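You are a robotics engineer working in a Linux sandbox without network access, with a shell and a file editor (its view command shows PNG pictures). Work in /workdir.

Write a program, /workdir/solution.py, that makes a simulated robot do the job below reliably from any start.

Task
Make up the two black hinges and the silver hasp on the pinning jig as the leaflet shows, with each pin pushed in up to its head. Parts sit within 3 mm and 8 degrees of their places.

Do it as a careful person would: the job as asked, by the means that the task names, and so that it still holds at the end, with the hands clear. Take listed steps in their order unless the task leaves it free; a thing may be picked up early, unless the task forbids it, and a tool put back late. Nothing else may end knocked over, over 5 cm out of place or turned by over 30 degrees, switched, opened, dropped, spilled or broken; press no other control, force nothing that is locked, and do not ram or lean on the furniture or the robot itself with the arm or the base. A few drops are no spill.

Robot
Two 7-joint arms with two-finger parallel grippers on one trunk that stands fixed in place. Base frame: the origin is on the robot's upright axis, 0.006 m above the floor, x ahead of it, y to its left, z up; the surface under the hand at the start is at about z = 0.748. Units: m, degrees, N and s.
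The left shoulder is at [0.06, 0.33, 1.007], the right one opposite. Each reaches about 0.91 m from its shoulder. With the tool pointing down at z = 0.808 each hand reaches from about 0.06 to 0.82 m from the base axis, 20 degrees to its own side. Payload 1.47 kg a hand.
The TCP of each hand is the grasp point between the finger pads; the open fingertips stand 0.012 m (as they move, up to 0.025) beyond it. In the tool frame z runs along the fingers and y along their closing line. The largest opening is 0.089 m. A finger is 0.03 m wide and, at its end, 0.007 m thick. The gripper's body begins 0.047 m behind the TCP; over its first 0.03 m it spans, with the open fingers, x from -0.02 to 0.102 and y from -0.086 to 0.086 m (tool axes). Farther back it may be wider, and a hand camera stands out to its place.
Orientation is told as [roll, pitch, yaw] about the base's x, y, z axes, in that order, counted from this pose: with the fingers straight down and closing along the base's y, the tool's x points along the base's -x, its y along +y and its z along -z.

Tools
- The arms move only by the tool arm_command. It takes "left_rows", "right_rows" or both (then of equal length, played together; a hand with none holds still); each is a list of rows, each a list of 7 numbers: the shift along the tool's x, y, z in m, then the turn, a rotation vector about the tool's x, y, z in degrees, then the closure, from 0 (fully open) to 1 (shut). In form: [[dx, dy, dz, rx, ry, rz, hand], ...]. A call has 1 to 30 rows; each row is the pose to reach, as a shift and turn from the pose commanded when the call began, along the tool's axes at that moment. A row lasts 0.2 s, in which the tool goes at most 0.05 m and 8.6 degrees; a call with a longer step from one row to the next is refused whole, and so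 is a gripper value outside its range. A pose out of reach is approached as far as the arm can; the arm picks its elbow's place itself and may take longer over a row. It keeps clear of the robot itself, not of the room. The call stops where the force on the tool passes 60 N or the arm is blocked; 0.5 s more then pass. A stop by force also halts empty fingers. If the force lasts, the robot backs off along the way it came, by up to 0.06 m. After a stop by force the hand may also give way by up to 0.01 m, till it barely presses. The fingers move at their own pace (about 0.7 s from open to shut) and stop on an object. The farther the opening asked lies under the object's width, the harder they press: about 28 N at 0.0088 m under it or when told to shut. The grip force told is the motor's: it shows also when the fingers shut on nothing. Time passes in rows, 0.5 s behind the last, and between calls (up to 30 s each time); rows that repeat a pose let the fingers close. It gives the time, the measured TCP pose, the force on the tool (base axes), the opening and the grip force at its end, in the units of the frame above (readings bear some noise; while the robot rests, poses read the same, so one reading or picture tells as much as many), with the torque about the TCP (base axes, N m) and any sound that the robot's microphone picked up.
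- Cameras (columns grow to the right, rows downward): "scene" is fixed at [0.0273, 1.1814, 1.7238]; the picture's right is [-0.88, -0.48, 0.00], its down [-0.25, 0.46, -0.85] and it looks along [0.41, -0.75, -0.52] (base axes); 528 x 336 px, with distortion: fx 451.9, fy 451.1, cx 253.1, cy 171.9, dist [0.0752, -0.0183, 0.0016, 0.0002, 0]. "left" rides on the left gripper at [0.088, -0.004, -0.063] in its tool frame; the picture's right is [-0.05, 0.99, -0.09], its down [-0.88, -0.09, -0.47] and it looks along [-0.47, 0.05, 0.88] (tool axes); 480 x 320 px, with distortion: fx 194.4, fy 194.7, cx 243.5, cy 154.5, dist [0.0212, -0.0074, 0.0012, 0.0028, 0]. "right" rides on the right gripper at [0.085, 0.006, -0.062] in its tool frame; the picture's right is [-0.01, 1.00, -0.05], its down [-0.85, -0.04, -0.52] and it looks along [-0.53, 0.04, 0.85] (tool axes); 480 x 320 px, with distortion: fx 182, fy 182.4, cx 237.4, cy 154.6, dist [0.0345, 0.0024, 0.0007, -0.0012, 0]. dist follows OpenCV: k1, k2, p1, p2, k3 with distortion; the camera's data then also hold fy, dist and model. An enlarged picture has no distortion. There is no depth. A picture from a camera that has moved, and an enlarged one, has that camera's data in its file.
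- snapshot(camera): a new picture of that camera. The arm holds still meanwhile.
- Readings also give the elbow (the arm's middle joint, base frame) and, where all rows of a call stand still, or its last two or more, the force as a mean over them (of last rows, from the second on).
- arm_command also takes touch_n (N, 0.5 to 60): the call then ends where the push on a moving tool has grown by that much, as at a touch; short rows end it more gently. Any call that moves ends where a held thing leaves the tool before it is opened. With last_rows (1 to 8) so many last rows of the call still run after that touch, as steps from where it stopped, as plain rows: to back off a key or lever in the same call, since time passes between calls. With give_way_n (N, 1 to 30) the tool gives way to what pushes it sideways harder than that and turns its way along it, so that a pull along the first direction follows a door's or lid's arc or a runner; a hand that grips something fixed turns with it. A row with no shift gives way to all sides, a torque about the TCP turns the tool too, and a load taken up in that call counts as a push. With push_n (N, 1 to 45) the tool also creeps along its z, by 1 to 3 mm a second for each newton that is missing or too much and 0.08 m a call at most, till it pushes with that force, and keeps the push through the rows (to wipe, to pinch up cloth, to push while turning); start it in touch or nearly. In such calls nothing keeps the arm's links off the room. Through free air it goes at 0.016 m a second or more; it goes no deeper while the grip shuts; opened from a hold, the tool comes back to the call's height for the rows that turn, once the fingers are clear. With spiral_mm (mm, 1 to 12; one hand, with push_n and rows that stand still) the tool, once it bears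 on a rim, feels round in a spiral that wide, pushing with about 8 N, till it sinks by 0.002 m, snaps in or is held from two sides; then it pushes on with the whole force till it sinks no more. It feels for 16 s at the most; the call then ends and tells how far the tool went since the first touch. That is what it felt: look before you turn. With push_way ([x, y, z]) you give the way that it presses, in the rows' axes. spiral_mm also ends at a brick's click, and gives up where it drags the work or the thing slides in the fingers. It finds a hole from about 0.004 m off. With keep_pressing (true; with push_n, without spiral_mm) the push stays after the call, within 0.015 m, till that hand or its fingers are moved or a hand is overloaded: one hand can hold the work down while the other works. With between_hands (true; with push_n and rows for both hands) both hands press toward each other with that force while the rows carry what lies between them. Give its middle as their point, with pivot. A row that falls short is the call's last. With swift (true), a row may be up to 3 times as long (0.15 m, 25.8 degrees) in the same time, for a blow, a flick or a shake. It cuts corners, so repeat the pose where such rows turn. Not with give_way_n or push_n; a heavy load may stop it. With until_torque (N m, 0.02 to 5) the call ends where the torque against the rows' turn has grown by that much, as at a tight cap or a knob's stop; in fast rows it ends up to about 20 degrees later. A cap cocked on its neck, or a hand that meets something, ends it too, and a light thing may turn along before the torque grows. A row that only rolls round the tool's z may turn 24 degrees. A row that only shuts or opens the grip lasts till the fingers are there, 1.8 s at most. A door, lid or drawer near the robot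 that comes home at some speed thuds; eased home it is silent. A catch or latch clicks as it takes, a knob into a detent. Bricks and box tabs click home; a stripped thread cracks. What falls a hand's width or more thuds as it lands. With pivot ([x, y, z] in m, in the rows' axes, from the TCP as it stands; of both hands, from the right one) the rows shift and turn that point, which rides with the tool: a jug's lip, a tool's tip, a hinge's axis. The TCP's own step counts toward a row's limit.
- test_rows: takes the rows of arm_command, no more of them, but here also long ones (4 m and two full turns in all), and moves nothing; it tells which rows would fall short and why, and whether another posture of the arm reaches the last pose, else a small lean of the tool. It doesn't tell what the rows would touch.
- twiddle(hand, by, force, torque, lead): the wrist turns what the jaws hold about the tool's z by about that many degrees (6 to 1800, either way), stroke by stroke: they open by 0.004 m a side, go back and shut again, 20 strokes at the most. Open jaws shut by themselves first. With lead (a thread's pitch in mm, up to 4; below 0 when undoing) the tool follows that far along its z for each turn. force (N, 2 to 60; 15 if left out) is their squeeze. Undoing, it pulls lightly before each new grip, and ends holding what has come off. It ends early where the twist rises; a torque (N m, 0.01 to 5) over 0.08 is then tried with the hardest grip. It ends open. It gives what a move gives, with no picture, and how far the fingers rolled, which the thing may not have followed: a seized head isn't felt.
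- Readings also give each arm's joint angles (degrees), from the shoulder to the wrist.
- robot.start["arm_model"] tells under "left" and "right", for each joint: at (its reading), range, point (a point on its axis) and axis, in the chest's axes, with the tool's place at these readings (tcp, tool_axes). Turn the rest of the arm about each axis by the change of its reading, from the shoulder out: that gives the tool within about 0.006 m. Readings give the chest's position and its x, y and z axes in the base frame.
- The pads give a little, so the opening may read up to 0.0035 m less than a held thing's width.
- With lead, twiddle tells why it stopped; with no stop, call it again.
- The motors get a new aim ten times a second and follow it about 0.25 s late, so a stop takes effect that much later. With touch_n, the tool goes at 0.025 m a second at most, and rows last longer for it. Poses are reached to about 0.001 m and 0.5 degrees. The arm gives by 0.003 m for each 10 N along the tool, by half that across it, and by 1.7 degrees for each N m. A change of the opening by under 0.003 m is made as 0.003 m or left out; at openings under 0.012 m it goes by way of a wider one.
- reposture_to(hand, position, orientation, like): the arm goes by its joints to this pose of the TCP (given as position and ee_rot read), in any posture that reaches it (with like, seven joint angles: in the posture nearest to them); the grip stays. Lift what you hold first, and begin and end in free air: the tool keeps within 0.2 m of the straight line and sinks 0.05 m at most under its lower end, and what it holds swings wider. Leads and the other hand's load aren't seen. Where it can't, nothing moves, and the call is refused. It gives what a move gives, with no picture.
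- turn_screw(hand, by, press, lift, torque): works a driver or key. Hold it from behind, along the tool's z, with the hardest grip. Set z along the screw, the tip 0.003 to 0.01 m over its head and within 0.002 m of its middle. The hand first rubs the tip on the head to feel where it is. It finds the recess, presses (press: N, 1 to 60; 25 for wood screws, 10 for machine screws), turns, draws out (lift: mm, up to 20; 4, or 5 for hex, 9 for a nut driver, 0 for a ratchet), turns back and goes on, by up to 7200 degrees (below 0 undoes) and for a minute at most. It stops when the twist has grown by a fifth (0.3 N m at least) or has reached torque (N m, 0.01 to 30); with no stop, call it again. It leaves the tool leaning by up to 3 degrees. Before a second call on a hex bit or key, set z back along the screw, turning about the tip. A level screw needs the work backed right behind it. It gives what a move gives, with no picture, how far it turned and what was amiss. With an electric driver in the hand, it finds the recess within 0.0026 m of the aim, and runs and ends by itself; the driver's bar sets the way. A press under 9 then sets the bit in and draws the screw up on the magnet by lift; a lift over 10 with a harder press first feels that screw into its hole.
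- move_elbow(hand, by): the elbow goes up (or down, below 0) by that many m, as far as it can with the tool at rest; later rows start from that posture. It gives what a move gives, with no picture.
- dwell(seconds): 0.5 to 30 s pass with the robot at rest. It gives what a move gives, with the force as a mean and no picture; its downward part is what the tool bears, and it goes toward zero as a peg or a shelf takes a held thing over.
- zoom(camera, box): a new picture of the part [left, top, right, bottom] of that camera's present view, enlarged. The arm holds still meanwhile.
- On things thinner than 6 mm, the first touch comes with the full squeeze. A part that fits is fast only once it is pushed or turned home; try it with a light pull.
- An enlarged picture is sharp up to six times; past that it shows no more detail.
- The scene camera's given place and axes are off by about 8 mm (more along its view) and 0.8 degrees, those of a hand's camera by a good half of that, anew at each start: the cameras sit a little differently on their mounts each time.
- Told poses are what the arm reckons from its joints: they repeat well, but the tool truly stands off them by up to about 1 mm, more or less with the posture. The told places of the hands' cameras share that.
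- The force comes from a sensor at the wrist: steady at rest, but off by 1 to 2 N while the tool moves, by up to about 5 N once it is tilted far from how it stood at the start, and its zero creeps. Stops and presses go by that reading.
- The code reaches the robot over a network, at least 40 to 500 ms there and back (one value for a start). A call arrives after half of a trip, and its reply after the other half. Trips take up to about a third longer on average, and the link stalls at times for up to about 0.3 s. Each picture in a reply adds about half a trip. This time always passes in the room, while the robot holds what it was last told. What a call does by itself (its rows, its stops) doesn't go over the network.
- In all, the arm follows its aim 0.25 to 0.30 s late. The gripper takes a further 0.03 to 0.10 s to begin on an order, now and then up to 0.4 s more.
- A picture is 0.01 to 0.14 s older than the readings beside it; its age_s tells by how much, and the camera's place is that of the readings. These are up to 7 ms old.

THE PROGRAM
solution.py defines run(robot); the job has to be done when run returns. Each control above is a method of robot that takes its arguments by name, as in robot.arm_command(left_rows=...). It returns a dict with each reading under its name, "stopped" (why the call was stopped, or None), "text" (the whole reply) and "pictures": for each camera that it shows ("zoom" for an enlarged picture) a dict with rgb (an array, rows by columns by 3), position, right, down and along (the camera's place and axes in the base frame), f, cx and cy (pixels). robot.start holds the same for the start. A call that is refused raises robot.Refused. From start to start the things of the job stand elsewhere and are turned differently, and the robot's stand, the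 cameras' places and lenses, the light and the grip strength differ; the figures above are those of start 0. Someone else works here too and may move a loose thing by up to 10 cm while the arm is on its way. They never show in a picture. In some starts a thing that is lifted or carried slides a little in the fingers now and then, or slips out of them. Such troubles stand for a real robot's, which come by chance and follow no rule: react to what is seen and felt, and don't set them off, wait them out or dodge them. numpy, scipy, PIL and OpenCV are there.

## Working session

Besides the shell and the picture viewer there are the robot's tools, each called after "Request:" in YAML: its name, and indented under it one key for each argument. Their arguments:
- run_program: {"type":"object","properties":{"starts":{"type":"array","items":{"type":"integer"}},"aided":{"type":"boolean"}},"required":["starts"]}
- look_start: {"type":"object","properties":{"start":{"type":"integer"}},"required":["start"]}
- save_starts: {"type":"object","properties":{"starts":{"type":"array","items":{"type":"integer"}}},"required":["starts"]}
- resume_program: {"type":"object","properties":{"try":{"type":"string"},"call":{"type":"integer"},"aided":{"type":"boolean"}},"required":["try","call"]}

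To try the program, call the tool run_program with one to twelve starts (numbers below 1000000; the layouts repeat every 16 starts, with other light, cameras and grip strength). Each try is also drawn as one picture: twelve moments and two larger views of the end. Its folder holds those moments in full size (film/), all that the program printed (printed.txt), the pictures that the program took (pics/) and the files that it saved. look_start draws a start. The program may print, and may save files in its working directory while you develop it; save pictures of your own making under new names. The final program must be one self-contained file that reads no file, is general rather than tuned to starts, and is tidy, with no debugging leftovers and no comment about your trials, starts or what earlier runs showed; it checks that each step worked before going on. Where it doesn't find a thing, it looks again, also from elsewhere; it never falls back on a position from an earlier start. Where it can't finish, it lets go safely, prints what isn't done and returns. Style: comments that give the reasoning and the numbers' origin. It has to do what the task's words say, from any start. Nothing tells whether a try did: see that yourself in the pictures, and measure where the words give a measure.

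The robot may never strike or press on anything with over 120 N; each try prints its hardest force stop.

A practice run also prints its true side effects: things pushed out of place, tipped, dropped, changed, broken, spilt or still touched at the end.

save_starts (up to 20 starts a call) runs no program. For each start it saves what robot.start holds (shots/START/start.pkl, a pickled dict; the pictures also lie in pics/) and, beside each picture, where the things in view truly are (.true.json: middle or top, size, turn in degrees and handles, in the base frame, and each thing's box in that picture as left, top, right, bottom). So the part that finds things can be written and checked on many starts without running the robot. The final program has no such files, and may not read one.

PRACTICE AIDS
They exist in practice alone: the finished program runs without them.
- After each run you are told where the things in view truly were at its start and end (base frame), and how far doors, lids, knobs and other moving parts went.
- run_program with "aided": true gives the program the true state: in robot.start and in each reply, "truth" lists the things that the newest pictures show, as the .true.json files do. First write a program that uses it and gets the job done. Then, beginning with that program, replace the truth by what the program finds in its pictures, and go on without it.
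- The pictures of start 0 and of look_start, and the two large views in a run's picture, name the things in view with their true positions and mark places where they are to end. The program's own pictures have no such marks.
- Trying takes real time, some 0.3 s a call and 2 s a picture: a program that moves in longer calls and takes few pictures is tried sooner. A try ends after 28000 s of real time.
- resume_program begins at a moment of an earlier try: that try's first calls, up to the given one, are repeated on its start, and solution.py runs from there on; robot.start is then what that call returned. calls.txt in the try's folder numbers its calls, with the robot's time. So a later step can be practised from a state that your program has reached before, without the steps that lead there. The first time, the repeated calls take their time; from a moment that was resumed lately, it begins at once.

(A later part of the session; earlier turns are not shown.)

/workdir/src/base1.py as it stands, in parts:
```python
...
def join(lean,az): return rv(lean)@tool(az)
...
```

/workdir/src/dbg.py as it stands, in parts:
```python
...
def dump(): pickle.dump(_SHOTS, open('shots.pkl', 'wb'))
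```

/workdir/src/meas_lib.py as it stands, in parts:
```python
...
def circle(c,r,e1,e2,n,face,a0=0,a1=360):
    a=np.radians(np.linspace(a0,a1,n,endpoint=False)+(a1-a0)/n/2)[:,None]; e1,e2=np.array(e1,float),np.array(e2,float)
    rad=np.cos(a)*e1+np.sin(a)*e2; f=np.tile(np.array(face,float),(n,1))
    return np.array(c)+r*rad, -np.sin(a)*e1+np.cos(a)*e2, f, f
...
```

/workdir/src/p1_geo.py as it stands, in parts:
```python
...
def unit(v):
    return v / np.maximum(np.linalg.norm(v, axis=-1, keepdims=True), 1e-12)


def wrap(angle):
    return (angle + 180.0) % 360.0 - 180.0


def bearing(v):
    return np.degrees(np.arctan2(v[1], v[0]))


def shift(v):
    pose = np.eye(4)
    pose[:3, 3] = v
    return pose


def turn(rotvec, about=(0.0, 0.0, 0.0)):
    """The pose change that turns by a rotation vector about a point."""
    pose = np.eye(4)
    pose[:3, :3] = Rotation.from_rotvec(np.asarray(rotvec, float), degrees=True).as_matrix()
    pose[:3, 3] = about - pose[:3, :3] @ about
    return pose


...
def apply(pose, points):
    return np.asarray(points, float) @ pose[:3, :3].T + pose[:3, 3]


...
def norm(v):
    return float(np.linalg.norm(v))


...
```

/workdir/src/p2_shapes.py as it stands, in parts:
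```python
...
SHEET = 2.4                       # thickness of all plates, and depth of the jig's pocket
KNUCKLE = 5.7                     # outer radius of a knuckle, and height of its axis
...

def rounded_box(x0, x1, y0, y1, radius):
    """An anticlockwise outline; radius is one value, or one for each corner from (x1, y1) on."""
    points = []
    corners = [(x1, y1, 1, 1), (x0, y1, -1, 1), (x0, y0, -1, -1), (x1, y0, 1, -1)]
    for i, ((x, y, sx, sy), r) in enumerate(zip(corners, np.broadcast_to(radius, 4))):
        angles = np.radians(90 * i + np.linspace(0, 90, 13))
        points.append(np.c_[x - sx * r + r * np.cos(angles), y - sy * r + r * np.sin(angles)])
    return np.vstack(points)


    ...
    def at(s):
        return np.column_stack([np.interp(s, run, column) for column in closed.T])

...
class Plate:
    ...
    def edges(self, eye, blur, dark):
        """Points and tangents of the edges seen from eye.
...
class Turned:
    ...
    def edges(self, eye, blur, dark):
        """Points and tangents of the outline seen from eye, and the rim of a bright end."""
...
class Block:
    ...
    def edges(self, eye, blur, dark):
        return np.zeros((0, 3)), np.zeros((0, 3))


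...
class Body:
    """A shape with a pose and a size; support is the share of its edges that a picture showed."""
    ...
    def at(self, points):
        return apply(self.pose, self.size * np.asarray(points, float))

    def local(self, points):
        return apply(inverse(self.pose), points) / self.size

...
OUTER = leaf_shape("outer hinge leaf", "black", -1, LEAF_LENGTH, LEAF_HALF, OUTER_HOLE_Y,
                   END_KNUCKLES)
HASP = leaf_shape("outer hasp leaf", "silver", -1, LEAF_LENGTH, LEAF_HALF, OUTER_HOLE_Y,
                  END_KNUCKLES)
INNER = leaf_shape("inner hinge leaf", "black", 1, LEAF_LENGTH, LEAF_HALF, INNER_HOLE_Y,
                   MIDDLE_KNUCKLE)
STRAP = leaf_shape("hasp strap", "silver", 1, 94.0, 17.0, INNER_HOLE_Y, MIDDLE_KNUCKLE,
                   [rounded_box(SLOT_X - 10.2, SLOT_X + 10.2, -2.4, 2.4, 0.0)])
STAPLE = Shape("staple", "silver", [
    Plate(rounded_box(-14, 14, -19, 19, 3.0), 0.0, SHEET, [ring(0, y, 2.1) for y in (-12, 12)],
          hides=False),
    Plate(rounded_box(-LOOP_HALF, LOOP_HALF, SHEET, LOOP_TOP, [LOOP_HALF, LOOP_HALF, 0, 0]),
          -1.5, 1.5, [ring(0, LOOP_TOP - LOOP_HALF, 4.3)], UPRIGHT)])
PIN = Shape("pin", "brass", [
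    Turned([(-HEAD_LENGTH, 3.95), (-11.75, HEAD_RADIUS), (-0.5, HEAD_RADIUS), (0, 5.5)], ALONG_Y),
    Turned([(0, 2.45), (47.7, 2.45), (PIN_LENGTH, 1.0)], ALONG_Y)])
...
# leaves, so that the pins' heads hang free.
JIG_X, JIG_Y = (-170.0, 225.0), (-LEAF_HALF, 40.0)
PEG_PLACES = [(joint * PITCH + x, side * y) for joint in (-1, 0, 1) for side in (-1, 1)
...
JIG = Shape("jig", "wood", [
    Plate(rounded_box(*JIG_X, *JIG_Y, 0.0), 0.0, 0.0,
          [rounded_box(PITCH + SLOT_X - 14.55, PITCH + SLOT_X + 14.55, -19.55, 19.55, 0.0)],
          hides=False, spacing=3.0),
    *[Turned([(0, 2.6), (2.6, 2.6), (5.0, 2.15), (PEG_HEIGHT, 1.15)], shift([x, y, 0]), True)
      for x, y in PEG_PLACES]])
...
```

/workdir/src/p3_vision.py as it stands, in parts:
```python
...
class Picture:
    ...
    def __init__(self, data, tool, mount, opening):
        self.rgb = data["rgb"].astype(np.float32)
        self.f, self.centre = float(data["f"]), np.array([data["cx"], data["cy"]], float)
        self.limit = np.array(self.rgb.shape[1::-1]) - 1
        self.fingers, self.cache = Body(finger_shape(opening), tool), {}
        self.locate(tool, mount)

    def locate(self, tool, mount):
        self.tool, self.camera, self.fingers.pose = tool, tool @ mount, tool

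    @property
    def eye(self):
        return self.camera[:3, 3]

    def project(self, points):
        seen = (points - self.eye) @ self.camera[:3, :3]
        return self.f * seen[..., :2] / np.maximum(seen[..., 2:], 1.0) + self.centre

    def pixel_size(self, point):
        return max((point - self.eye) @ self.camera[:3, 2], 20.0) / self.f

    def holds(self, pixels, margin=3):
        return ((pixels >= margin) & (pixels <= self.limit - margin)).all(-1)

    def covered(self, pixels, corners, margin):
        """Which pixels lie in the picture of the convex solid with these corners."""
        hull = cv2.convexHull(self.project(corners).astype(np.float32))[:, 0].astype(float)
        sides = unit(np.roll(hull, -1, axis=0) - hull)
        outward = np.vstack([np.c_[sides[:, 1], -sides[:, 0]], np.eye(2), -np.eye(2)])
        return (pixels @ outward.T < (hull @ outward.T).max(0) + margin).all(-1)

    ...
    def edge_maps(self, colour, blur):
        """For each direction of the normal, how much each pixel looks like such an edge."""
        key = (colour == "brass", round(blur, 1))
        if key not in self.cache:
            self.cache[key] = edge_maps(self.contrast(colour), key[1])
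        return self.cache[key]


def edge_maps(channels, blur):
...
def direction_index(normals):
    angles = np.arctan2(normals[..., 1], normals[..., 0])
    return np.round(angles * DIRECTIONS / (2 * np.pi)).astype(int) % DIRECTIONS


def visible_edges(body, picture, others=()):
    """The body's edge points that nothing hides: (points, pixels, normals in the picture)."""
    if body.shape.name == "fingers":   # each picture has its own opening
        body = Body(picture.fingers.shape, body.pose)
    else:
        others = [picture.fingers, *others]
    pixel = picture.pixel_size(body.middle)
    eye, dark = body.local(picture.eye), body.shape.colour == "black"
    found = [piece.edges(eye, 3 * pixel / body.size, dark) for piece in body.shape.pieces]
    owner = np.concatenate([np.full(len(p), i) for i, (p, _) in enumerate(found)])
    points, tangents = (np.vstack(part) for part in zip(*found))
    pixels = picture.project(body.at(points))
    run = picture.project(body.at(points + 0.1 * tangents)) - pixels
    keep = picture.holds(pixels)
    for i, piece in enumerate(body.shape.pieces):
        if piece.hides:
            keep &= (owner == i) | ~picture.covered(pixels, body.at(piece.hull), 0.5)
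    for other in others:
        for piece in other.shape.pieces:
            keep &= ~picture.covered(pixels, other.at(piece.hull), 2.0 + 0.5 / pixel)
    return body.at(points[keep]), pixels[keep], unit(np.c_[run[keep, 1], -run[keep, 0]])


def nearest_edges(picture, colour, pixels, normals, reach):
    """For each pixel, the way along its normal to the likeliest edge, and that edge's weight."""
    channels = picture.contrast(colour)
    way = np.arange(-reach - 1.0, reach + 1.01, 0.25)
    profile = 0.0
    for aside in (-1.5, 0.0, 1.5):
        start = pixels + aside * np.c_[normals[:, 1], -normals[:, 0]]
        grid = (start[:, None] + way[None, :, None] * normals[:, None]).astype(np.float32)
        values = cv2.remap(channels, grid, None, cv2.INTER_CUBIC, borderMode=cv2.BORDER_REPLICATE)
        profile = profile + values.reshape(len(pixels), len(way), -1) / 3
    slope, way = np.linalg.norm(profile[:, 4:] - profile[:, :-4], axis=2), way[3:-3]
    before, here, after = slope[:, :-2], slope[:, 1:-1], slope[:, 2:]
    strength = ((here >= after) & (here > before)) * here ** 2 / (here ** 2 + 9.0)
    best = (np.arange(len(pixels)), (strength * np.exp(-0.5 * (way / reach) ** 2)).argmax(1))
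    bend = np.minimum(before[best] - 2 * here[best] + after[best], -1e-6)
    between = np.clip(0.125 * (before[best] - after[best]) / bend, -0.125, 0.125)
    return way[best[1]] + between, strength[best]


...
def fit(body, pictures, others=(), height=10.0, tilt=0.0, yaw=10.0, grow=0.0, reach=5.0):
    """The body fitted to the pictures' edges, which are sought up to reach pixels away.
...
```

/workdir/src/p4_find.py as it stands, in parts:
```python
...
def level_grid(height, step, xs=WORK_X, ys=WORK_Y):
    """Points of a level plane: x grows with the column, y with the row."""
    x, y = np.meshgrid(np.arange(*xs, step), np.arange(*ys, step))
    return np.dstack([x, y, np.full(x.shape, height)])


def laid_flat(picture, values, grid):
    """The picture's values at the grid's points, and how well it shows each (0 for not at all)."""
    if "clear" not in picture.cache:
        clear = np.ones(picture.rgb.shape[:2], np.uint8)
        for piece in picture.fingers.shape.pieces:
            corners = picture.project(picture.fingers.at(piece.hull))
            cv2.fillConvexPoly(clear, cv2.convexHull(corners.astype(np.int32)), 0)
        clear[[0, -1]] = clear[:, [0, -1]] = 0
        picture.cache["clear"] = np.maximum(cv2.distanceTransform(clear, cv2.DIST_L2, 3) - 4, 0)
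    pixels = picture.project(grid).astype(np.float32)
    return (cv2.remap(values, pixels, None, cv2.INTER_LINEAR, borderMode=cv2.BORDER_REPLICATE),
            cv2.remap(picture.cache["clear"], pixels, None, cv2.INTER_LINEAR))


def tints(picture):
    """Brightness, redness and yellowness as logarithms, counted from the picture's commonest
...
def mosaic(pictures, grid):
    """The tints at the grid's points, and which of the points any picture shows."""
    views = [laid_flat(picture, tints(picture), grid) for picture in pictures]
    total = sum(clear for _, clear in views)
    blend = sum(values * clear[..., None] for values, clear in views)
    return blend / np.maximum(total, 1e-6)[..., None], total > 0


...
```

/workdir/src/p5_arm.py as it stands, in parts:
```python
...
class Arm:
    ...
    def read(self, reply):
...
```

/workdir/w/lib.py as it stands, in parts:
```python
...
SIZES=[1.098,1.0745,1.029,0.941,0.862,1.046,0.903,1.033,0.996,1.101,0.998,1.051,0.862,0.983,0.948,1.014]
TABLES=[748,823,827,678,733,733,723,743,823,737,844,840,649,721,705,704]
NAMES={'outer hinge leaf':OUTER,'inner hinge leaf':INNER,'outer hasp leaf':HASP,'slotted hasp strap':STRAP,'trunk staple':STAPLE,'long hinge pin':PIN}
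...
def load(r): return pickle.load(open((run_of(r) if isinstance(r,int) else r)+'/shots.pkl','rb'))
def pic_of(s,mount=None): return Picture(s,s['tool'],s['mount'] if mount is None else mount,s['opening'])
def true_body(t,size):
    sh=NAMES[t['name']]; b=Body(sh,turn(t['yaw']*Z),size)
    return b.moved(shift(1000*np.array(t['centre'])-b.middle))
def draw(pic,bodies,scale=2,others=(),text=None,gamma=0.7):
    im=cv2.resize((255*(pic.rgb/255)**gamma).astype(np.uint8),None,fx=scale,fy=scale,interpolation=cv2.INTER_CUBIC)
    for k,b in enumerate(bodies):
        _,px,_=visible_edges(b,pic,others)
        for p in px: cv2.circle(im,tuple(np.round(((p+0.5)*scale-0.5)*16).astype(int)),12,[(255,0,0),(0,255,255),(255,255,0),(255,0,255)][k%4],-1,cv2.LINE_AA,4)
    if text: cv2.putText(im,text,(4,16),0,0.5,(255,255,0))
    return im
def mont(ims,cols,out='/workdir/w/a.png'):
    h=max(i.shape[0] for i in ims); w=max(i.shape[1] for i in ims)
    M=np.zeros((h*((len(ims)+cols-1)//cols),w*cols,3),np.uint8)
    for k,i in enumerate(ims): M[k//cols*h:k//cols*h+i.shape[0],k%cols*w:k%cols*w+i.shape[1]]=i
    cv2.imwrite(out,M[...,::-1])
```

View /workdir/w/a.png

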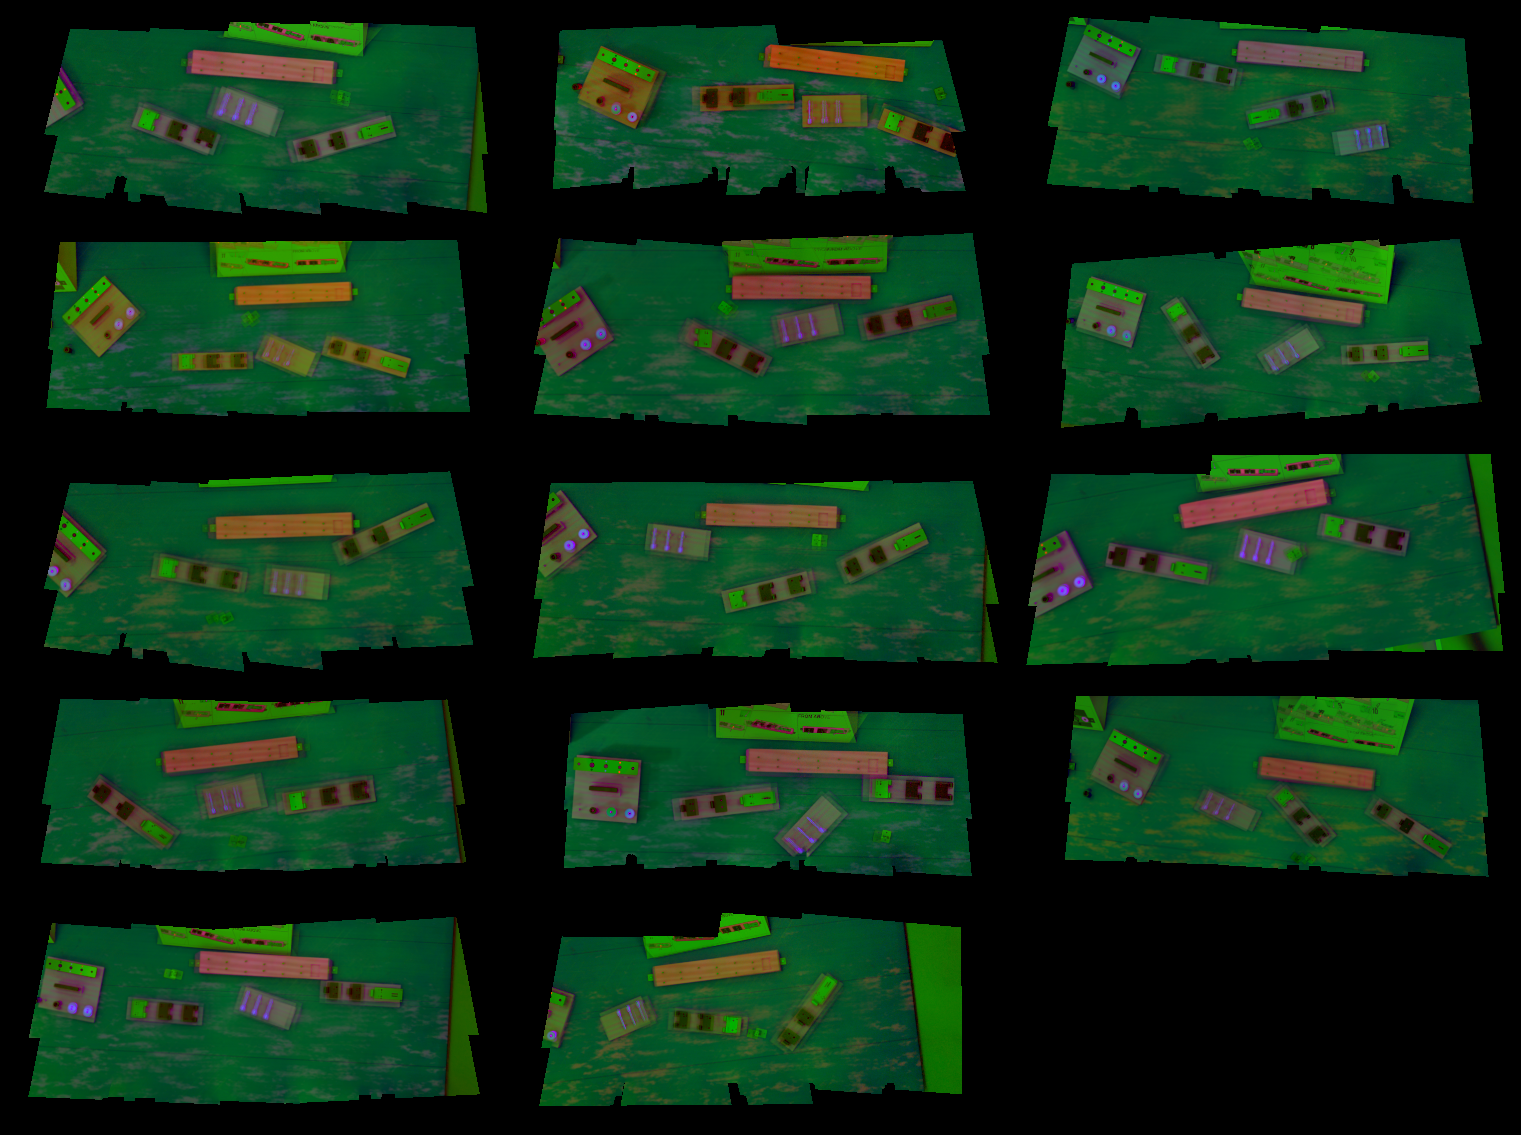

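```bash
cd /workdir; cat >> src/p4_find.py <<'E'
def find_jig(pictures, table):
    """The jig is the reddest long bar on the table; its pegs and pocket tell which way round."""
    step, length, found = 2.0, JIG_X[1] - JIG_X[0], []
    grid = level_grid(table + JIG_HEIGHT, step)
    redness = cv2.GaussianBlur(mosaic(pictures, grid)[0][..., 1], (0, 0), 1.0)
    disc = cv2.getStructuringElement(cv2.MORPH_ELLIPSE, (13, 13))   # drops the table's blotches
    redness = cv2.morphologyEx(redness, cv2.MORPH_OPEN, disc)
    for level in (0.55, 0.65, 0.75, 0.85):
        mask = np.uint8(redness > level * redness.max())
        for contour in cv2.findContours(mask, cv2.RETR_EXTERNAL, cv2.CHAIN_APPROX_SIMPLE)[0]:
            centre, sides, angle = cv2.minAreaRect(contour)
            size = step * max(sides) / length
            if not (0.75 < size < 1.3 and 4.5 * min(sides) < max(sides) < 8 * min(sides)):
                continue
            middle = grid[0, 0] + step * np.array([*centre, 0.0])
            for heading in angle + 90 * (sides[1] > sides[0]) + np.array([0, 180]):
                jig = Body(JIG, shift(middle) @ turn(heading * Z) @ shift(-size * JIG.middle), size)
                for reach in (7.0, 3.0):
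                    jig = fit(jig, pictures, grow=0.05, reach=reach)
                found.append(jig)
    best = max(found, key=lambda jig: jig.support, default=None)
    return best if best and best.support > 0.4 else None


E
sed -i 's/^JIG_X, JIG_Y = (-170.0, 225.0), (-LEAF_HALF, 40.0)/JIG_X, JIG_Y, JIG_HEIGHT = (-170.0, 225.0), (-LEAF_HALF, 40.0), 32.0/' src/p2_shapes.py
cd w; cat > t7.py <<'E'
from lib import *
F=pickle.load(open('fmounts.pkl','rb')); H=pickle.load(open('heights.pkl','rb')); ims=[]; J={}
for n in range(17,31):
    S=load(n); pics=[pic_of(s,F[n,s['hand']]) for s in S if s['tag']=='survey']; t0=time.time()
    j=find_jig(pics,H[n])
    if j is None: print(n,'none'); continue
    J[n]=(j.pose,j.size)
    # outline offsets
    o={k:[] for k in 'LRNF'}
    for p in pics:
        P,px,nr=visible_edges(j,p)
        if not len(P): continue
        m,w=nearest_edges(p,'wood',px,nr,4); l=j.local(P); m=m*p.pixel_size(j.middle)
        for k,sel in zip('LRNF',[l[:,0]<JIG_X[0]+.1,l[:,0]>JIG_X[1]-.1,l[:,1]<JIG_Y[0]+.1,l[:,1]>JIG_Y[1]-.1]): o[k]+=list(m[sel&(w>.5)])
    print(n,j.pose[:3,3],'yaw %.1f size %.3f true %.3f H %.1f H/s %.1f sup %.2f'%(bearing(j.pose[:3,0]),j.size,SIZES[n%16],j.pose[2,3]-TABLES[n%16],(j.pose[2,3]-TABLES[n%16])/j.size,j.support),np.array([np.median(v) for v in o.values()]),'%.1f s'%(time.time()-t0))
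    ims.append(draw(pics[6],[j],1.7)[:330])
mont(ims[:6],2); pickle.dump(J,open('jigs.pkl','wb'))
E
python t7.py
```

```text
17 [753.24   1.49 858.73] yaw -94.8 size 1.072 true 1.075 H 35.7 H/s 33.3 sup 0.89 [ 0.09 -0.04 -0.32 -0.08] 8.0 s
18 [ 765.88 -203.05  862.34] yaw -96.7 size 1.020 true 1.029 H 35.3 H/s 34.6 sup 0.76 [-1.42  0.04 -0.06  0.01] 7.4 s
19 [786.2  -72.88 710.54] yaw -94.9 size 0.944 true 0.941 H 32.5 H/s 34.5 sup 0.71 [ 0.91  0.18  0.26 -0.02] 7.5 s
20 [753.64 -97.83 760.48] yaw -87.7 size 0.867 true 0.862 H 27.5 H/s 31.7 sup 0.82 [ 0.06 -0.13 -0.29 -0.19] 8.0 s
21 [771.51 -95.15 767.64] yaw -90.4 size 1.048 true 1.046 H 34.6 H/s 33.1 sup 0.83 [ 0.19 -0.11 -0.2  -0.22] 7.9 s
22 [719.15 -82.   750.02] yaw -97.9 size 0.908 true 0.903 H 27.0 H/s 29.8 sup 0.73 [-0.24  0.1  -0.01 -0.35] 6.5 s
23 [735.32 -63.67 776.88] yaw -88.0 size 1.034 true 1.033 H 33.9 H/s 32.8 sup 0.88 [ 0.14 -0.63 -0.03 -0.14] 8.4 s
24 [767.53  -5.99 856.14] yaw -91.4 size 0.990 true 0.996 H 33.1 H/s 33.5 sup 0.62 [ 0.08 -0.3   0.18 -0.83] 7.9 s
25 [797.23  69.37 770.29] yaw -79.9 size 1.099 true 1.101 H 33.3 H/s 30.3 sup 0.63 [ 0.08 -0.21 -0.28 -0.79] 8.4 s
26 [728.16  93.56 875.24] yaw -83.4 size 1.006 true 0.998 H 31.2 H/s 31.1 sup 0.82 [-0.65 -0.67 -0.02 -0.18] 8.6 s
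27 [ 710.28 -144.92  873.65] yaw -91.4 size 1.051 true 1.051 H 33.6 H/s 32.0 sup 0.95 [-0.09 -0.11 -0.01  0.02] 8.6 s
28 [ 680.48 -126.2   675.33] yaw -97.0 size 0.866 true 0.862 H 26.3 H/s 30.4 sup 0.85 [-0.17 -0.08  0.06 -0.25] 7.0 s
29 [781.88  -5.91 755.33] yaw -93.3 size 0.981 true 0.983 H 34.3 H/s 35.0 sup 0.73 [ 0.05  0.27 -0.08  0.13] 8.5 s
30 [768.7  155.29 734.16] yaw -82.7 size 0.948 true 0.948 H 29.2 H/s 30.8 sup 0.76 [ 0.01 -0.09 -0.01 -0.08] 8.7 s
```

View /workdir/w/a.png

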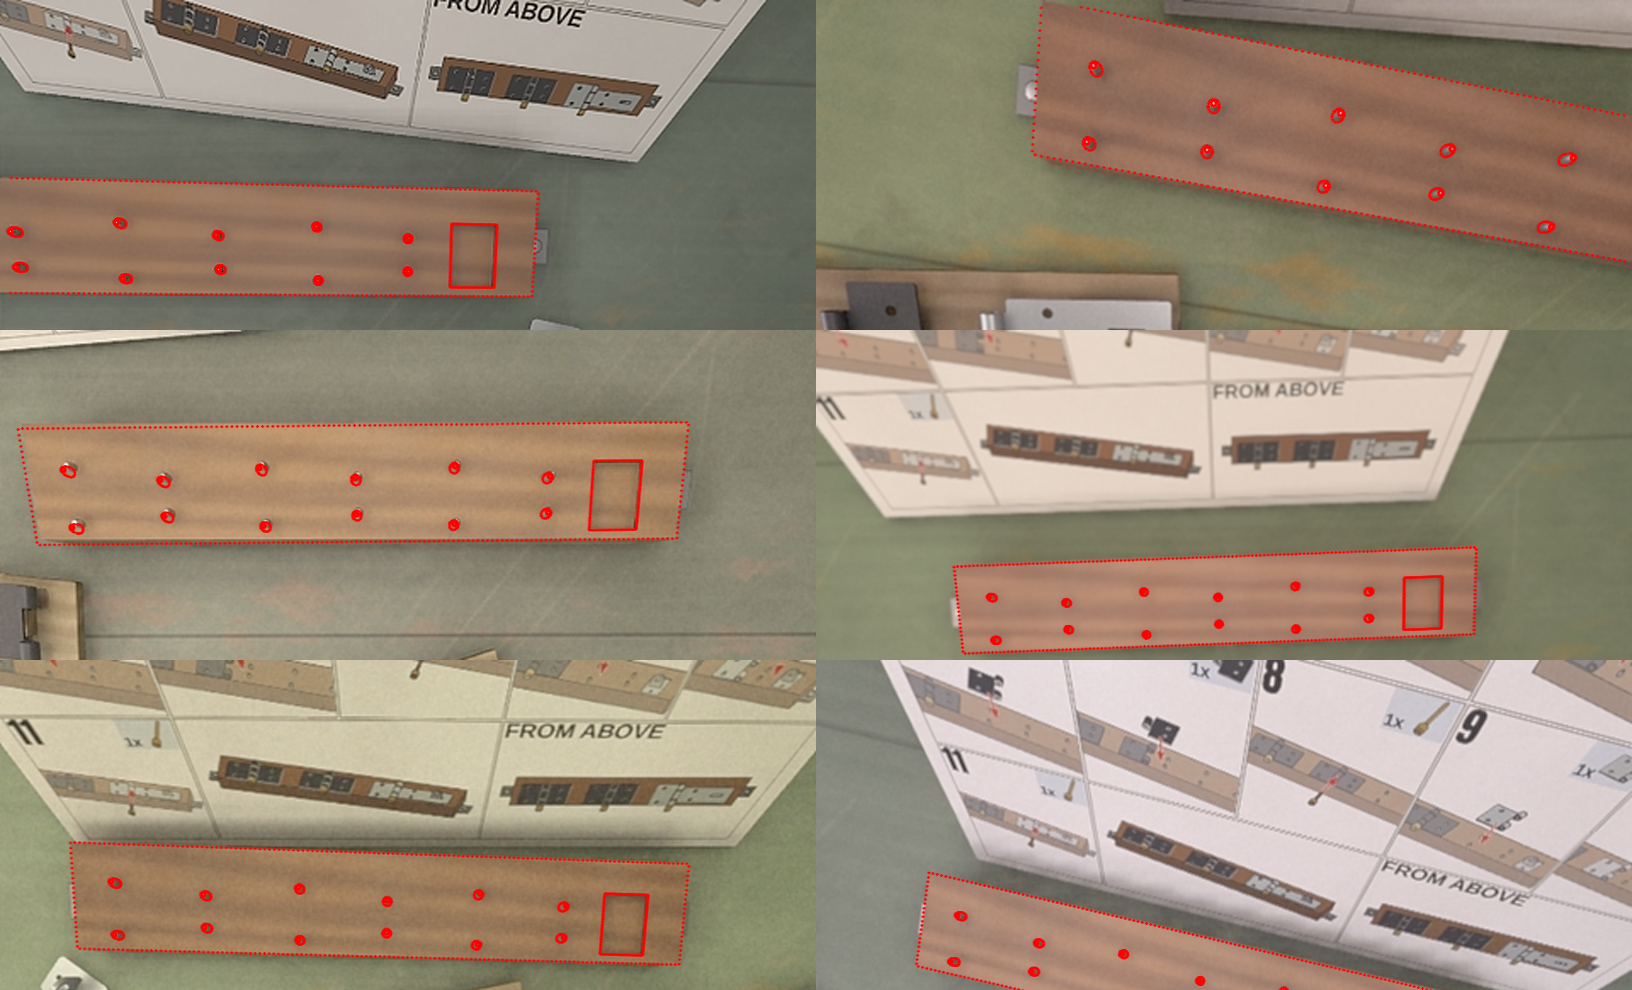

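```bash
cd /workdir/w; cat > t8.py <<'E'
from lib import *
F=pickle.load(open('fmounts.pkl','rb')); R={}
for n in range(17,31):
    S=load(n); r={}; hs={}
    for s in S:
        if s['tag']=='fingers': continue
        p=pic_of(s,F[n,s['hand']]); T=tints(p)
        for t in s['truth']:
            if t['name'] not in NAMES: continue
            b=true_body(t,SIZES[n%16]); sh=b.shape
            pts={PIN:[[0,-7,3]],STAPLE:[[x,y,2.4] for x in(-8,8) for y in (-12,12)]}.get(sh,[[np.sign(sh.middle[0])*x,y,2.4] for x in (14,20,36) for y in (-5,0,5)])
            px=p.project(b.at(pts)); hs[sh.name]=round((b.pose[2,3]-TABLES[n%16])/b.size,1)
            if p.holds(px,10).all() and (px[:,1]<250).all() and s['tag']=='survey':
                r.setdefault(sh.colour if sh is not STAPLE else 'staple',[]).append(np.median(T[px[:,1].astype(int),px[:,0].astype(int)],0))
    print(n,*[f'{k[:3]} {np.min(v,0)}{np.max(v,0)}' for k,v in sorted(r.items())]); print('   ',[float(v) for k,v in sorted(hs.items())])
print(sorted(hs))
E
python t8.py
```

```text
17 bla [-0.5   0.07 -0.17][-0.07  0.09 -0.15] bra [0.04 0.17 0.4 ][0.71 0.3  0.84] sil [ 0.25  0.04 -0.17][ 1.07  0.07 -0.13] sta [ 0.42  0.06 -0.15][ 1.17  0.07 -0.14]
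    [23.2, 23.2, 23.2, 23.2, 25.1, -0.2]
18 bla [-0.61  0.08 -0.35][-0.45  0.12 -0.32] bra [0.42 0.18 0.14][0.72 0.23 0.24] sil [ 0.41  0.05 -0.33][ 0.81  0.08 -0.3 ] sta [ 0.25  0.06 -0.3 ][ 0.25  0.06 -0.3 ]
    [21.6, 21.6, 22.5, 22.5, 25.3, -0.6]
19 bla [-0.61  0.03 -0.16][-0.17  0.06 -0.11] bra [0.04 0.11 0.47][0.54 0.22 0.74] sil [ 0.61 -0.02 -0.17][ 0.88  0.03 -0.12] sta [ 0.48  0.02 -0.13][ 0.54  0.03 -0.12]
    [22.0, 22.0, 19.8, 19.8, 24.4, -0.4]
20 bla [-0.64  0.1  -0.28][ 0.09  0.15 -0.23] bra [0.39 0.15 0.01][0.57 0.26 0.32] sil [ 0.71  0.09 -0.24][ 0.77  0.11 -0.24] sta [ 0.62  0.09 -0.25][ 0.82  0.11 -0.24]
    [24.5, 24.5, 22.2, 22.2, 26.7, -0.4]
21 bla [-0.9   0.05 -0.24][-0.34  0.11 -0.21] bra [-0.2   0.17  0.19][0.43 0.28 0.58] sil [ 0.07  0.06 -0.2 ][ 0.5   0.08 -0.18] sta [ 0.11 -0.02 -0.27][ 0.64  0.07 -0.19]
    [22.1, 22.1, 24.9, 24.9, 26.8, 0.2]
22 bla [-0.66  0.07 -0.2 ][ 0.14  0.1  -0.14] bra [-0.35  0.13  0.26][0.65 0.3  0.68] sil [ 0.71  0.03 -0.16][ 0.91  0.07 -0.12] sta [ 0.2   0.05 -0.15][ 0.93  0.07 -0.15]
    [22.0, 22.0, 22.0, 22.0, 28.8, 0.1]
23 bla [-0.63  0.05 -0.22][-0.07  0.09 -0.18] bra [0.26 0.2  0.27][0.45 0.3  0.48] sil [ 0.4   0.03 -0.18][ 0.88  0.05 -0.16] sta [ 0.27  0.02 -0.18][ 0.47  0.03 -0.18]
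    [23.4, 23.4, 22.4, 22.4, 27.1, 0.4]
24 bla [-0.69  0.05 -0.25][-0.01  0.11 -0.17] bra [-0.26  0.19  0.1 ][0.36 0.29 0.7 ] sil [ 0.54  0.05 -0.2 ][ 0.66  0.06 -0.18] sta [ 0.82  0.06 -0.18][ 0.83  0.07 -0.18]
    [24.5, 24.5, 24.5, 24.5, 29.1, -0.1]
25 bla [-0.77  0.05 -0.16][-0.21  0.09 -0.12] bra [0.08 0.2  0.32][0.55 0.31 0.67] sil [ 0.41  0.05 -0.22][ 0.88  0.08 -0.11] sta [ 0.26  0.03 -0.17][ 0.89  0.05 -0.11]
    [23.4, 23.4, 23.4, 23.4, 27.2, 10.4]
26 bla [-0.89  0.06 -0.21][-0.18  0.09 -0.19] bra [0.01 0.14 0.28][0.45 0.27 0.56] sil [ 0.47  0.03 -0.21][ 0.95  0.07 -0.19]
    [24.4, 24.4, 22.4, 22.4, 25.1, -0.2]
27 bla [-0.74  0.07 -0.17][-0.33  0.1  -0.14] bra [0.13 0.16 0.36][0.72 0.25 0.59] sil [ 0.17  0.03 -0.21][ 1.02  0.06 -0.13] sta [ 0.1   0.06 -0.15][ 0.64  0.06 -0.14]
    [23.8, 23.8, 21.9, 21.9, 25.7, 0.1]
28 bla [-0.88  0.02 -0.17][-0.23  0.06 -0.15] bra [-0.13  0.17  0.27][0.32 0.26 0.38] sil [ 0.13  0.01 -0.14][ 0.67  0.03 -0.13]
    [24.5, 24.5, 24.5, 24.5, 29.0, -0.4]
29 bla [-0.78  0.08 -0.24][-0.12  0.12 -0.16] bra [0.04 0.21 0.3 ][0.66 0.3  0.79] sil [ 0.21  0.06 -0.2 ][ 0.7   0.08 -0.16] sta [ 0.69  0.07 -0.25][ 0.92  0.12 -0.16]
    [21.8, 21.8, 22.8, 22.8, 25.4, 0.0]
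30 bla [-0.59  0.03 -0.27][-0.04  0.1  -0.19] bra [0.14 0.22 0.38][0.47 0.27 0.56] sil [ 0.55 -0.03 -0.25][ 1.04  0.07 -0.18] sta [ 0.6   0.05 -0.2 ][ 0.97  0.07 -0.19]
    [21.8, 21.8, 21.8, 21.8, 23.2, -0.5]
['hasp strap', 'inner hinge leaf', 'outer hasp leaf', 'outer hinge leaf', 'pin', 'staple']
```

```bash
cd /workdir; python - <<'E'
s=open('src/p3_vision.py').read()
a=s.index('def visible_edges'); b=s.index('def nearest_edges')
s=s[:a]+'''def visible_edges(body, picture, others=()):
    """The body's edge points that nothing hides: (points, pixels, normals in the picture)."""
    if body.shape.name == "fingers":   # each picture has its own opening
        body = Body(picture.fingers.shape, body.pose)
    pixel = picture.pixel_size(body.middle)
    eye, dark = body.local(picture.eye), body.shape.colour == "black"
    pieces = [piece for piece in body.shape.pieces if picture.meets(body.at(piece.hull))]
    found = [piece.edges(eye, 3 * pixel / body.size, dark) for piece in pieces] or [NO_EDGES]
    owner = np.concatenate([np.full(len(p), i) for i, (p, _) in enumerate(found)])
    points, tangents = (np.vstack(part) for part in zip(*found))
    pixels = picture.project(body.at(points))
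    run = picture.project(body.at(points + 0.1 * tangents)) - pixels
    keep, margin = picture.holds(pixels), 2.0 + 0.5 / pixel
    if body.shape.name != "fingers":
        keep[keep] = picture.clearance[tuple(pixels[keep, ::-1].astype(int).T)] > margin
    for i, piece in enumerate(pieces):
        if piece.hides:
            keep &= (owner == i) | ~picture.covered(pixels, body.at(piece.hull), 0.5)
    for other in others:
        if picture.meets(other.corners):
            for piece in other.shape.pieces:
                keep &= ~picture.covered(pixels, other.at(piece.hull), margin)
    return body.at(points[keep]), pixels[keep], unit(np.c_[run[keep, 1], -run[keep, 0]])


'''+s[b:]
s=s.replace('''        self.locate(tool, mount)

''','''        self.locate(tool, mount)
        clear = np.ones(self.rgb.shape[:2], np.uint8)
        for piece in self.fingers.shape.pieces:
            corners = self.project(self.fingers.at(piece.hull))
            cv2.fillConvexPoly(clear, cv2.convexHull(corners.astype(np.int32)), 0)
        clear[[0, -1]] = clear[:, [0, -1]] = 0
        self.clearance = cv2.distanceTransform(clear, cv2.DIST_L2, 3)   # to fingers and border

''')
s=s.replace('''    def covered(self''','''    def meets(self, corners):
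        pixels = self.project(corners)
        return (pixels.max(0) > 0).all() and (pixels.min(0) < self.limit).all()

    def covered(self''')
open('src/p3_vision.py','w').write(s)
s=open('src/p2_shapes.py').read()
s=s.replace('''        return np.zeros((0, 3)), np.zeros((0, 3))
''','''        return NO_EDGES
''')
s=s.replace('''

def rounded_box''','''NO_EDGES = np.zeros((0, 3)), np.zeros((0, 3))


def rounded_box''',1)
open('src/p2_shapes.py','w').write(s)
s=open('src/p4_find.py').read()
a=s.index('    if "clear" not in'); b=s.index('    pixels = picture.project(grid)')
s=s[:a]+s[b:]
s=s.replace('cv2.remap(picture.cache["clear"], pixels','cv2.remap(np.maximum(picture.clearance - 4, 0), pixels')
s+='''def sightings(shape, size, picture, height, count):
    """The places, at this height, where the picture looks most like the shape seen from above."""
    step = 1.2 if shape in (PIN, STAPLE) else 1.6
    plane = height + (shape is not PIN) * SHEET * size
    frame = np.array([[0, 0], [1, 0], [0, 1], [1, 1]]) * picture.limit
    rays = np.c_[(frame - picture.centre) / picture.f, np.ones(4)] @ picture.camera[:3, :3].T
    reach = picture.eye + rays * (plane - picture.eye[2]) / np.minimum(rays[:, 2:], -0.6)
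    grid = level_grid(plane, step, *zip(reach.min(0)[:2], reach.max(0)[:2]))
    finer = step / picture.pixel_size(grid.mean((0, 1)))
    contrast = cv2.GaussianBlur(picture.contrast(shape.colour), (0, 0), 0.4 * finer)
    channels, clear = laid_flat(picture, contrast, grid)
    maps = edge_maps(np.atleast_3d(channels) / max(finer, 1.0) ** 0.5, 0.6) * (clear > 0)

    points, tangents = (np.vstack(part) for part in zip(
        *[piece.edges(np.array([0.1, 0.1, 1e4]), 1.0, False) for piece in shape.pieces]))
    low = np.flatnonzero(points[:, 2] < KNUCKLE + 2)   # what stands higher shifts with the view
    low = low[np.linspace(0, len(low) - 1, 64).astype(int)]
    points, normals = (points[low] - shape.middle) * size / step, np.cross(tangents[low], Z)
    rim, (rows, columns) = int(np.abs(points).max() * 1.5) + 1, clear.shape
    maps = np.pad(maps, [(0, 0), (rim, rim), (rim, rim)])
    best, heading = np.zeros((2, rows, columns), np.float32)
    for yaw in np.arange(0.0, 180.0 if shape is STAPLE else 360.0, 5.0):
        score = np.zeros_like(best)
        offsets = np.round(apply(turn(yaw * Z), points)).astype(int) + rim
        for (x, y, _), way in zip(offsets, direction_index(apply(turn(yaw * Z), normals))):
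            score += maps[way, y:y + rows, x:x + columns]
        heading[score > best], best = yaw, np.maximum(best, score)

    found = []
    while len(found) < count and best.max() > 0.25 * len(points):
        row, column = np.unravel_index(best.argmax(), best.shape)
        cv2.circle(best, (int(column), int(row)), int(15 / step), 0.0, -1)
        place = shift([*grid[row, column, :2], height])
        # The outlines are nearly the same end for end, so both ways round are fitted.
        tries = [Body(shape, place @ turn((heading[row, column] + half) * Z)
                      @ shift(-size * shape.middle * [1, 1, 0]), size) for half in (0, 180)]
        tries = [fit(body, [picture], height=3.0, reach=max(3.0, 2.5 * finer)) for body in tries]
        found.append(max(tries, key=lambda body: body.support))
    return found


'''
open('src/p4_find.py','w').write(s)
E
cd w; cat > t9.py <<'E'
from lib import *
F=pickle.load(open('fmounts.pkl','rb')); J=pickle.load(open('jigs.pkl','rb')); OUT=[]
for n in range(int(sys.argv[1]),31,2):
    S=load(n); sv=[(i,s) for i,s in enumerate(S) if s['tag']=='survey']; size=J[n][1]; table=J[n][0][2,3]-32*size; t0=time.time()
    for i,s in sv:
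        p=pic_of(s,F[n,s['hand']])
        for sh,h in ((OUTER,23),(INNER,23),(STRAP,23),(PIN,26),(STAPLE,0)):
            for b in sightings(sh,size,p,table+h*size,4): OUT.append((n,i,sh.name,b.pose,b.size,b.support))
    print(n,'%.1f s'%(time.time()-t0))
pickle.dump(OUT,open(f'sight{sys.argv[1]}.pkl','wb'))
E
python t9.py 17 & python t9.py 18; wait
```

```text
18 10.3 s
20 11.8 s
22 11.5 s
24 11.5 s
26 11.2 s
28 11.2 s
30 11.7 s
17 13.2 s
19 11.9 s
21 11.8 s
23 12.1 s
25 12.3 s
27 9.9 s
29 11.9 s
```

```bash
cd /workdir/w; cat > t10.py <<'E'
from lib import *
F=pickle.load(open('fmounts.pkl','rb')); OUT=pickle.load(open('sight17.pkl','rb'))+pickle.load(open('sight18.pkl','rb'))
SH={s.name:s for s in NAMES.values()}
for n in range(17,31):
    S=load(n); T={}
    for s in S[:11]:
        for t in s['truth']:
            if t['name'] in NAMES: T[t['name'],tuple(t['centre'])]=true_body(t,SIZES[n%16])
    line=f'{n} '
    for sh in (OUTER,INNER,STRAP,PIN,STAPLE):
        tt=[t for t in T.values() if t.shape is sh or (sh is OUTER and t.shape is HASP)]; best=[0]*len(tt); false=[(0,'')]
        for m,i,name,pose,size,sup in OUT:
            if m!=n or name!=sh.name: continue
            b=Body(sh,pose,size); hit=False
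            for k,t in enumerate(tt):
                dy=abs(wrap(bearing(b.pose[:3,0])-bearing(t.pose[:3,0])))
                if norm(b.middle-t.middle)<14 and (dy<8 or sh is STAPLE and dy>172): best[k]=max(best[k],sup); hit=True
            if not hit:
                near=min(T.values(),key=lambda t:norm(t.middle-b.middle)); false.append((sup,near.shape.name[:6] if norm(near.middle-b.middle)<40 else '-'))
        line+='| %s %s f %.2f%s %.2f '%(sh.name[:3],' '.join('%.2f'%v for v in best),*max(false),max(f[0] for f in false if f[1] in('','-')))
    print(line)
E
python t10.py
```

```text
17 | out 0.99 0.98 0.94 f 0.79hasp s 0.69 | inn 1.00 1.00 f 0.81outer  0.73 | has 0.96 f 0.72- 0.72 | pin 0.95 0.98 0.95 f 0.78pin 0.72 | sta 0.97 f 0.67outer  0.65 
18 | out 0.98 0.00 0.93 f 0.66inner  0.57 | inn 1.00 0.97 f 0.69outer  0.62 | has 0.98 f 0.67- 0.67 | pin 0.88 0.84 0.92 f 0.81pin 0.63 | sta 0.92 f 0.69outer  0.49 
19 | out 1.00 1.00 0.98 f 0.69pin 0.62 | inn 0.95 1.00 f 0.82outer  0.56 | has 0.96 f 0.74pin 0.70 | pin 0.86 0.97 0.89 f 0.80- 0.80 | sta 0.93 f 0.68inner  0.65 
20 | out 1.00 0.98 0.96 f 0.66inner  0.62 | inn 1.00 0.99 f 0.87outer  0.65 | has 0.93 f 0.65- 0.65 | pin 0.93 0.95 0.97 f 0.69outer  0.68 | sta 0.94 f 0.70outer  0.67 
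21 | out 0.98 1.00 0.98 f 0.67- 0.67 | inn 1.00 0.98 f 0.81outer  0.58 | has 0.93 f 0.70- 0.70 | pin 0.83 0.86 0.95 f 0.75- 0.75 | sta 0.94 f 0.64- 0.64 
22 | out 1.00 0.99 0.84 f 0.65pin 0.60 | inn 1.00 1.00 f 0.80outer  0.63 | has 0.91 f 0.79pin 0.60 | pin 0.74 0.80 0.79 f 0.76pin 0.71 | sta 0.95 f 0.73- 0.73 
23 | out 0.97 0.96 0.96 f 0.68- 0.68 | inn 1.00 1.00 f 0.90outer  0.65 | has 0.92 f 0.67pin 0.62 | pin 0.87 0.93 0.94 f 0.71pin 0.51 | sta 0.96 f 0.69pin 0.62 
24 | out 0.98 0.99 0.91 f 0.68pin 0.61 | inn 0.98 1.00 f 0.86outer  0.59 | has 0.97 f 0.65pin 0.61 | pin 0.99 0.98 0.96 f 0.62pin 0.47 | sta 0.98 f 0.69staple 0.49 
25 | out 1.00 1.00 0.99 f 0.69inner  0.60 | inn 0.99 0.99 f 0.87outer  0.62 | has 0.99 f 0.69pin 0.66 | pin 0.96 0.93 0.95 f 0.82pin 0.70 | sta 0.96 f 0.68outer  0.54 
26 | out 1.00 0.96 0.98 f 0.66pin 0.55 | inn 1.00 1.00 f 0.78outer  0.59 | has 0.96 f 0.66hasp s 0.54 | pin 0.94 0.94 0.93 f 0.72pin 0.43 | sta 0.92 f 0.71pin 0.65 
27 | out 0.96 0.96 0.97 f 0.74inner  0.58 | inn 1.00 1.00 f 0.79outer  0.59 | has 0.99 f 0.68- 0.68 | pin 0.99 0.97 0.94 f 0.89pin 0.75 | sta 0.95 f 0.65pin 0.54 
28 | out 1.00 1.00 0.97 f 0.72- 0.72 | inn 0.99 1.00 f 0.84outer  0.65 | has 0.96 f 0.76- 0.76 | pin 0.89 0.94 0.95 f 0.76- 0.76 | sta 0.92 f 0.77- 0.77 
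29 | out 0.99 0.99 0.95 f 0.70inner  0.65 | inn 0.99 1.00 f 0.82outer  0.71 | has 1.00 f 0.69pin 0.68 | pin 0.91 0.88 0.83 f 0.66pin 0.64 | sta 0.88 f 0.60- 0.60 
30 | out 0.99 1.00 0.91 f 0.76pin 0.69 | inn 0.97 1.00 f 0.81outer  0.78 | has 0.99 f 0.70pin 0.60 | pin 0.87 0.74 0.69 f 0.74- 0.74 | sta 0.94 f 0.76pin 0.66 
```

```bash
cd /workdir/w; cat > t11.py <<'E'
from lib import *
F=pickle.load(open('fmounts.pkl','rb')); ims=[]
for n in (18,20,22,30):
    S=load(n)
    for tag in ('survey','part'):
        c=[]
        for s in S:
            if s['tag']!=tag: continue
            p=pic_of(s,F[n,s['hand']])
            for t in s['truth']:
                if t['name']=='long hinge pin':
                    b=true_body(t,SIZES[n%16]); c.append((norm(p.project(b.middle)-[240,140]),p,b))
        _,p,b=min(c,key=lambda c:c[0]); u=p.project(b.middle); r=50/p.pixel_size(b.middle)
        A=np.array([[130/r,0,130-u[0]*130/r],[0,130/r,130-u[1]*130/r]]); W=lambda im:cv2.warpAffine(im,A,(260,260),flags=cv2.INTER_CUBIC)
        ims.append(W(p.rgb).clip(0,255).astype(np.uint8)); k=p.contrast('brass')[...,0]; k=W(k); ims.append(np.dstack([((k-np.median(k))*3+100).clip(0,255).astype(np.uint8)]*3))
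        k=W((p.rgb[...,0]+p.rgb[...,1])/2-p.rgb[...,2]); ims.append(np.dstack([((k-np.median(k))*3+100).clip(0,255).astype(np.uint8)]*3))
mont(ims,6)
E
python t11.py
```

```text
(no output)
```

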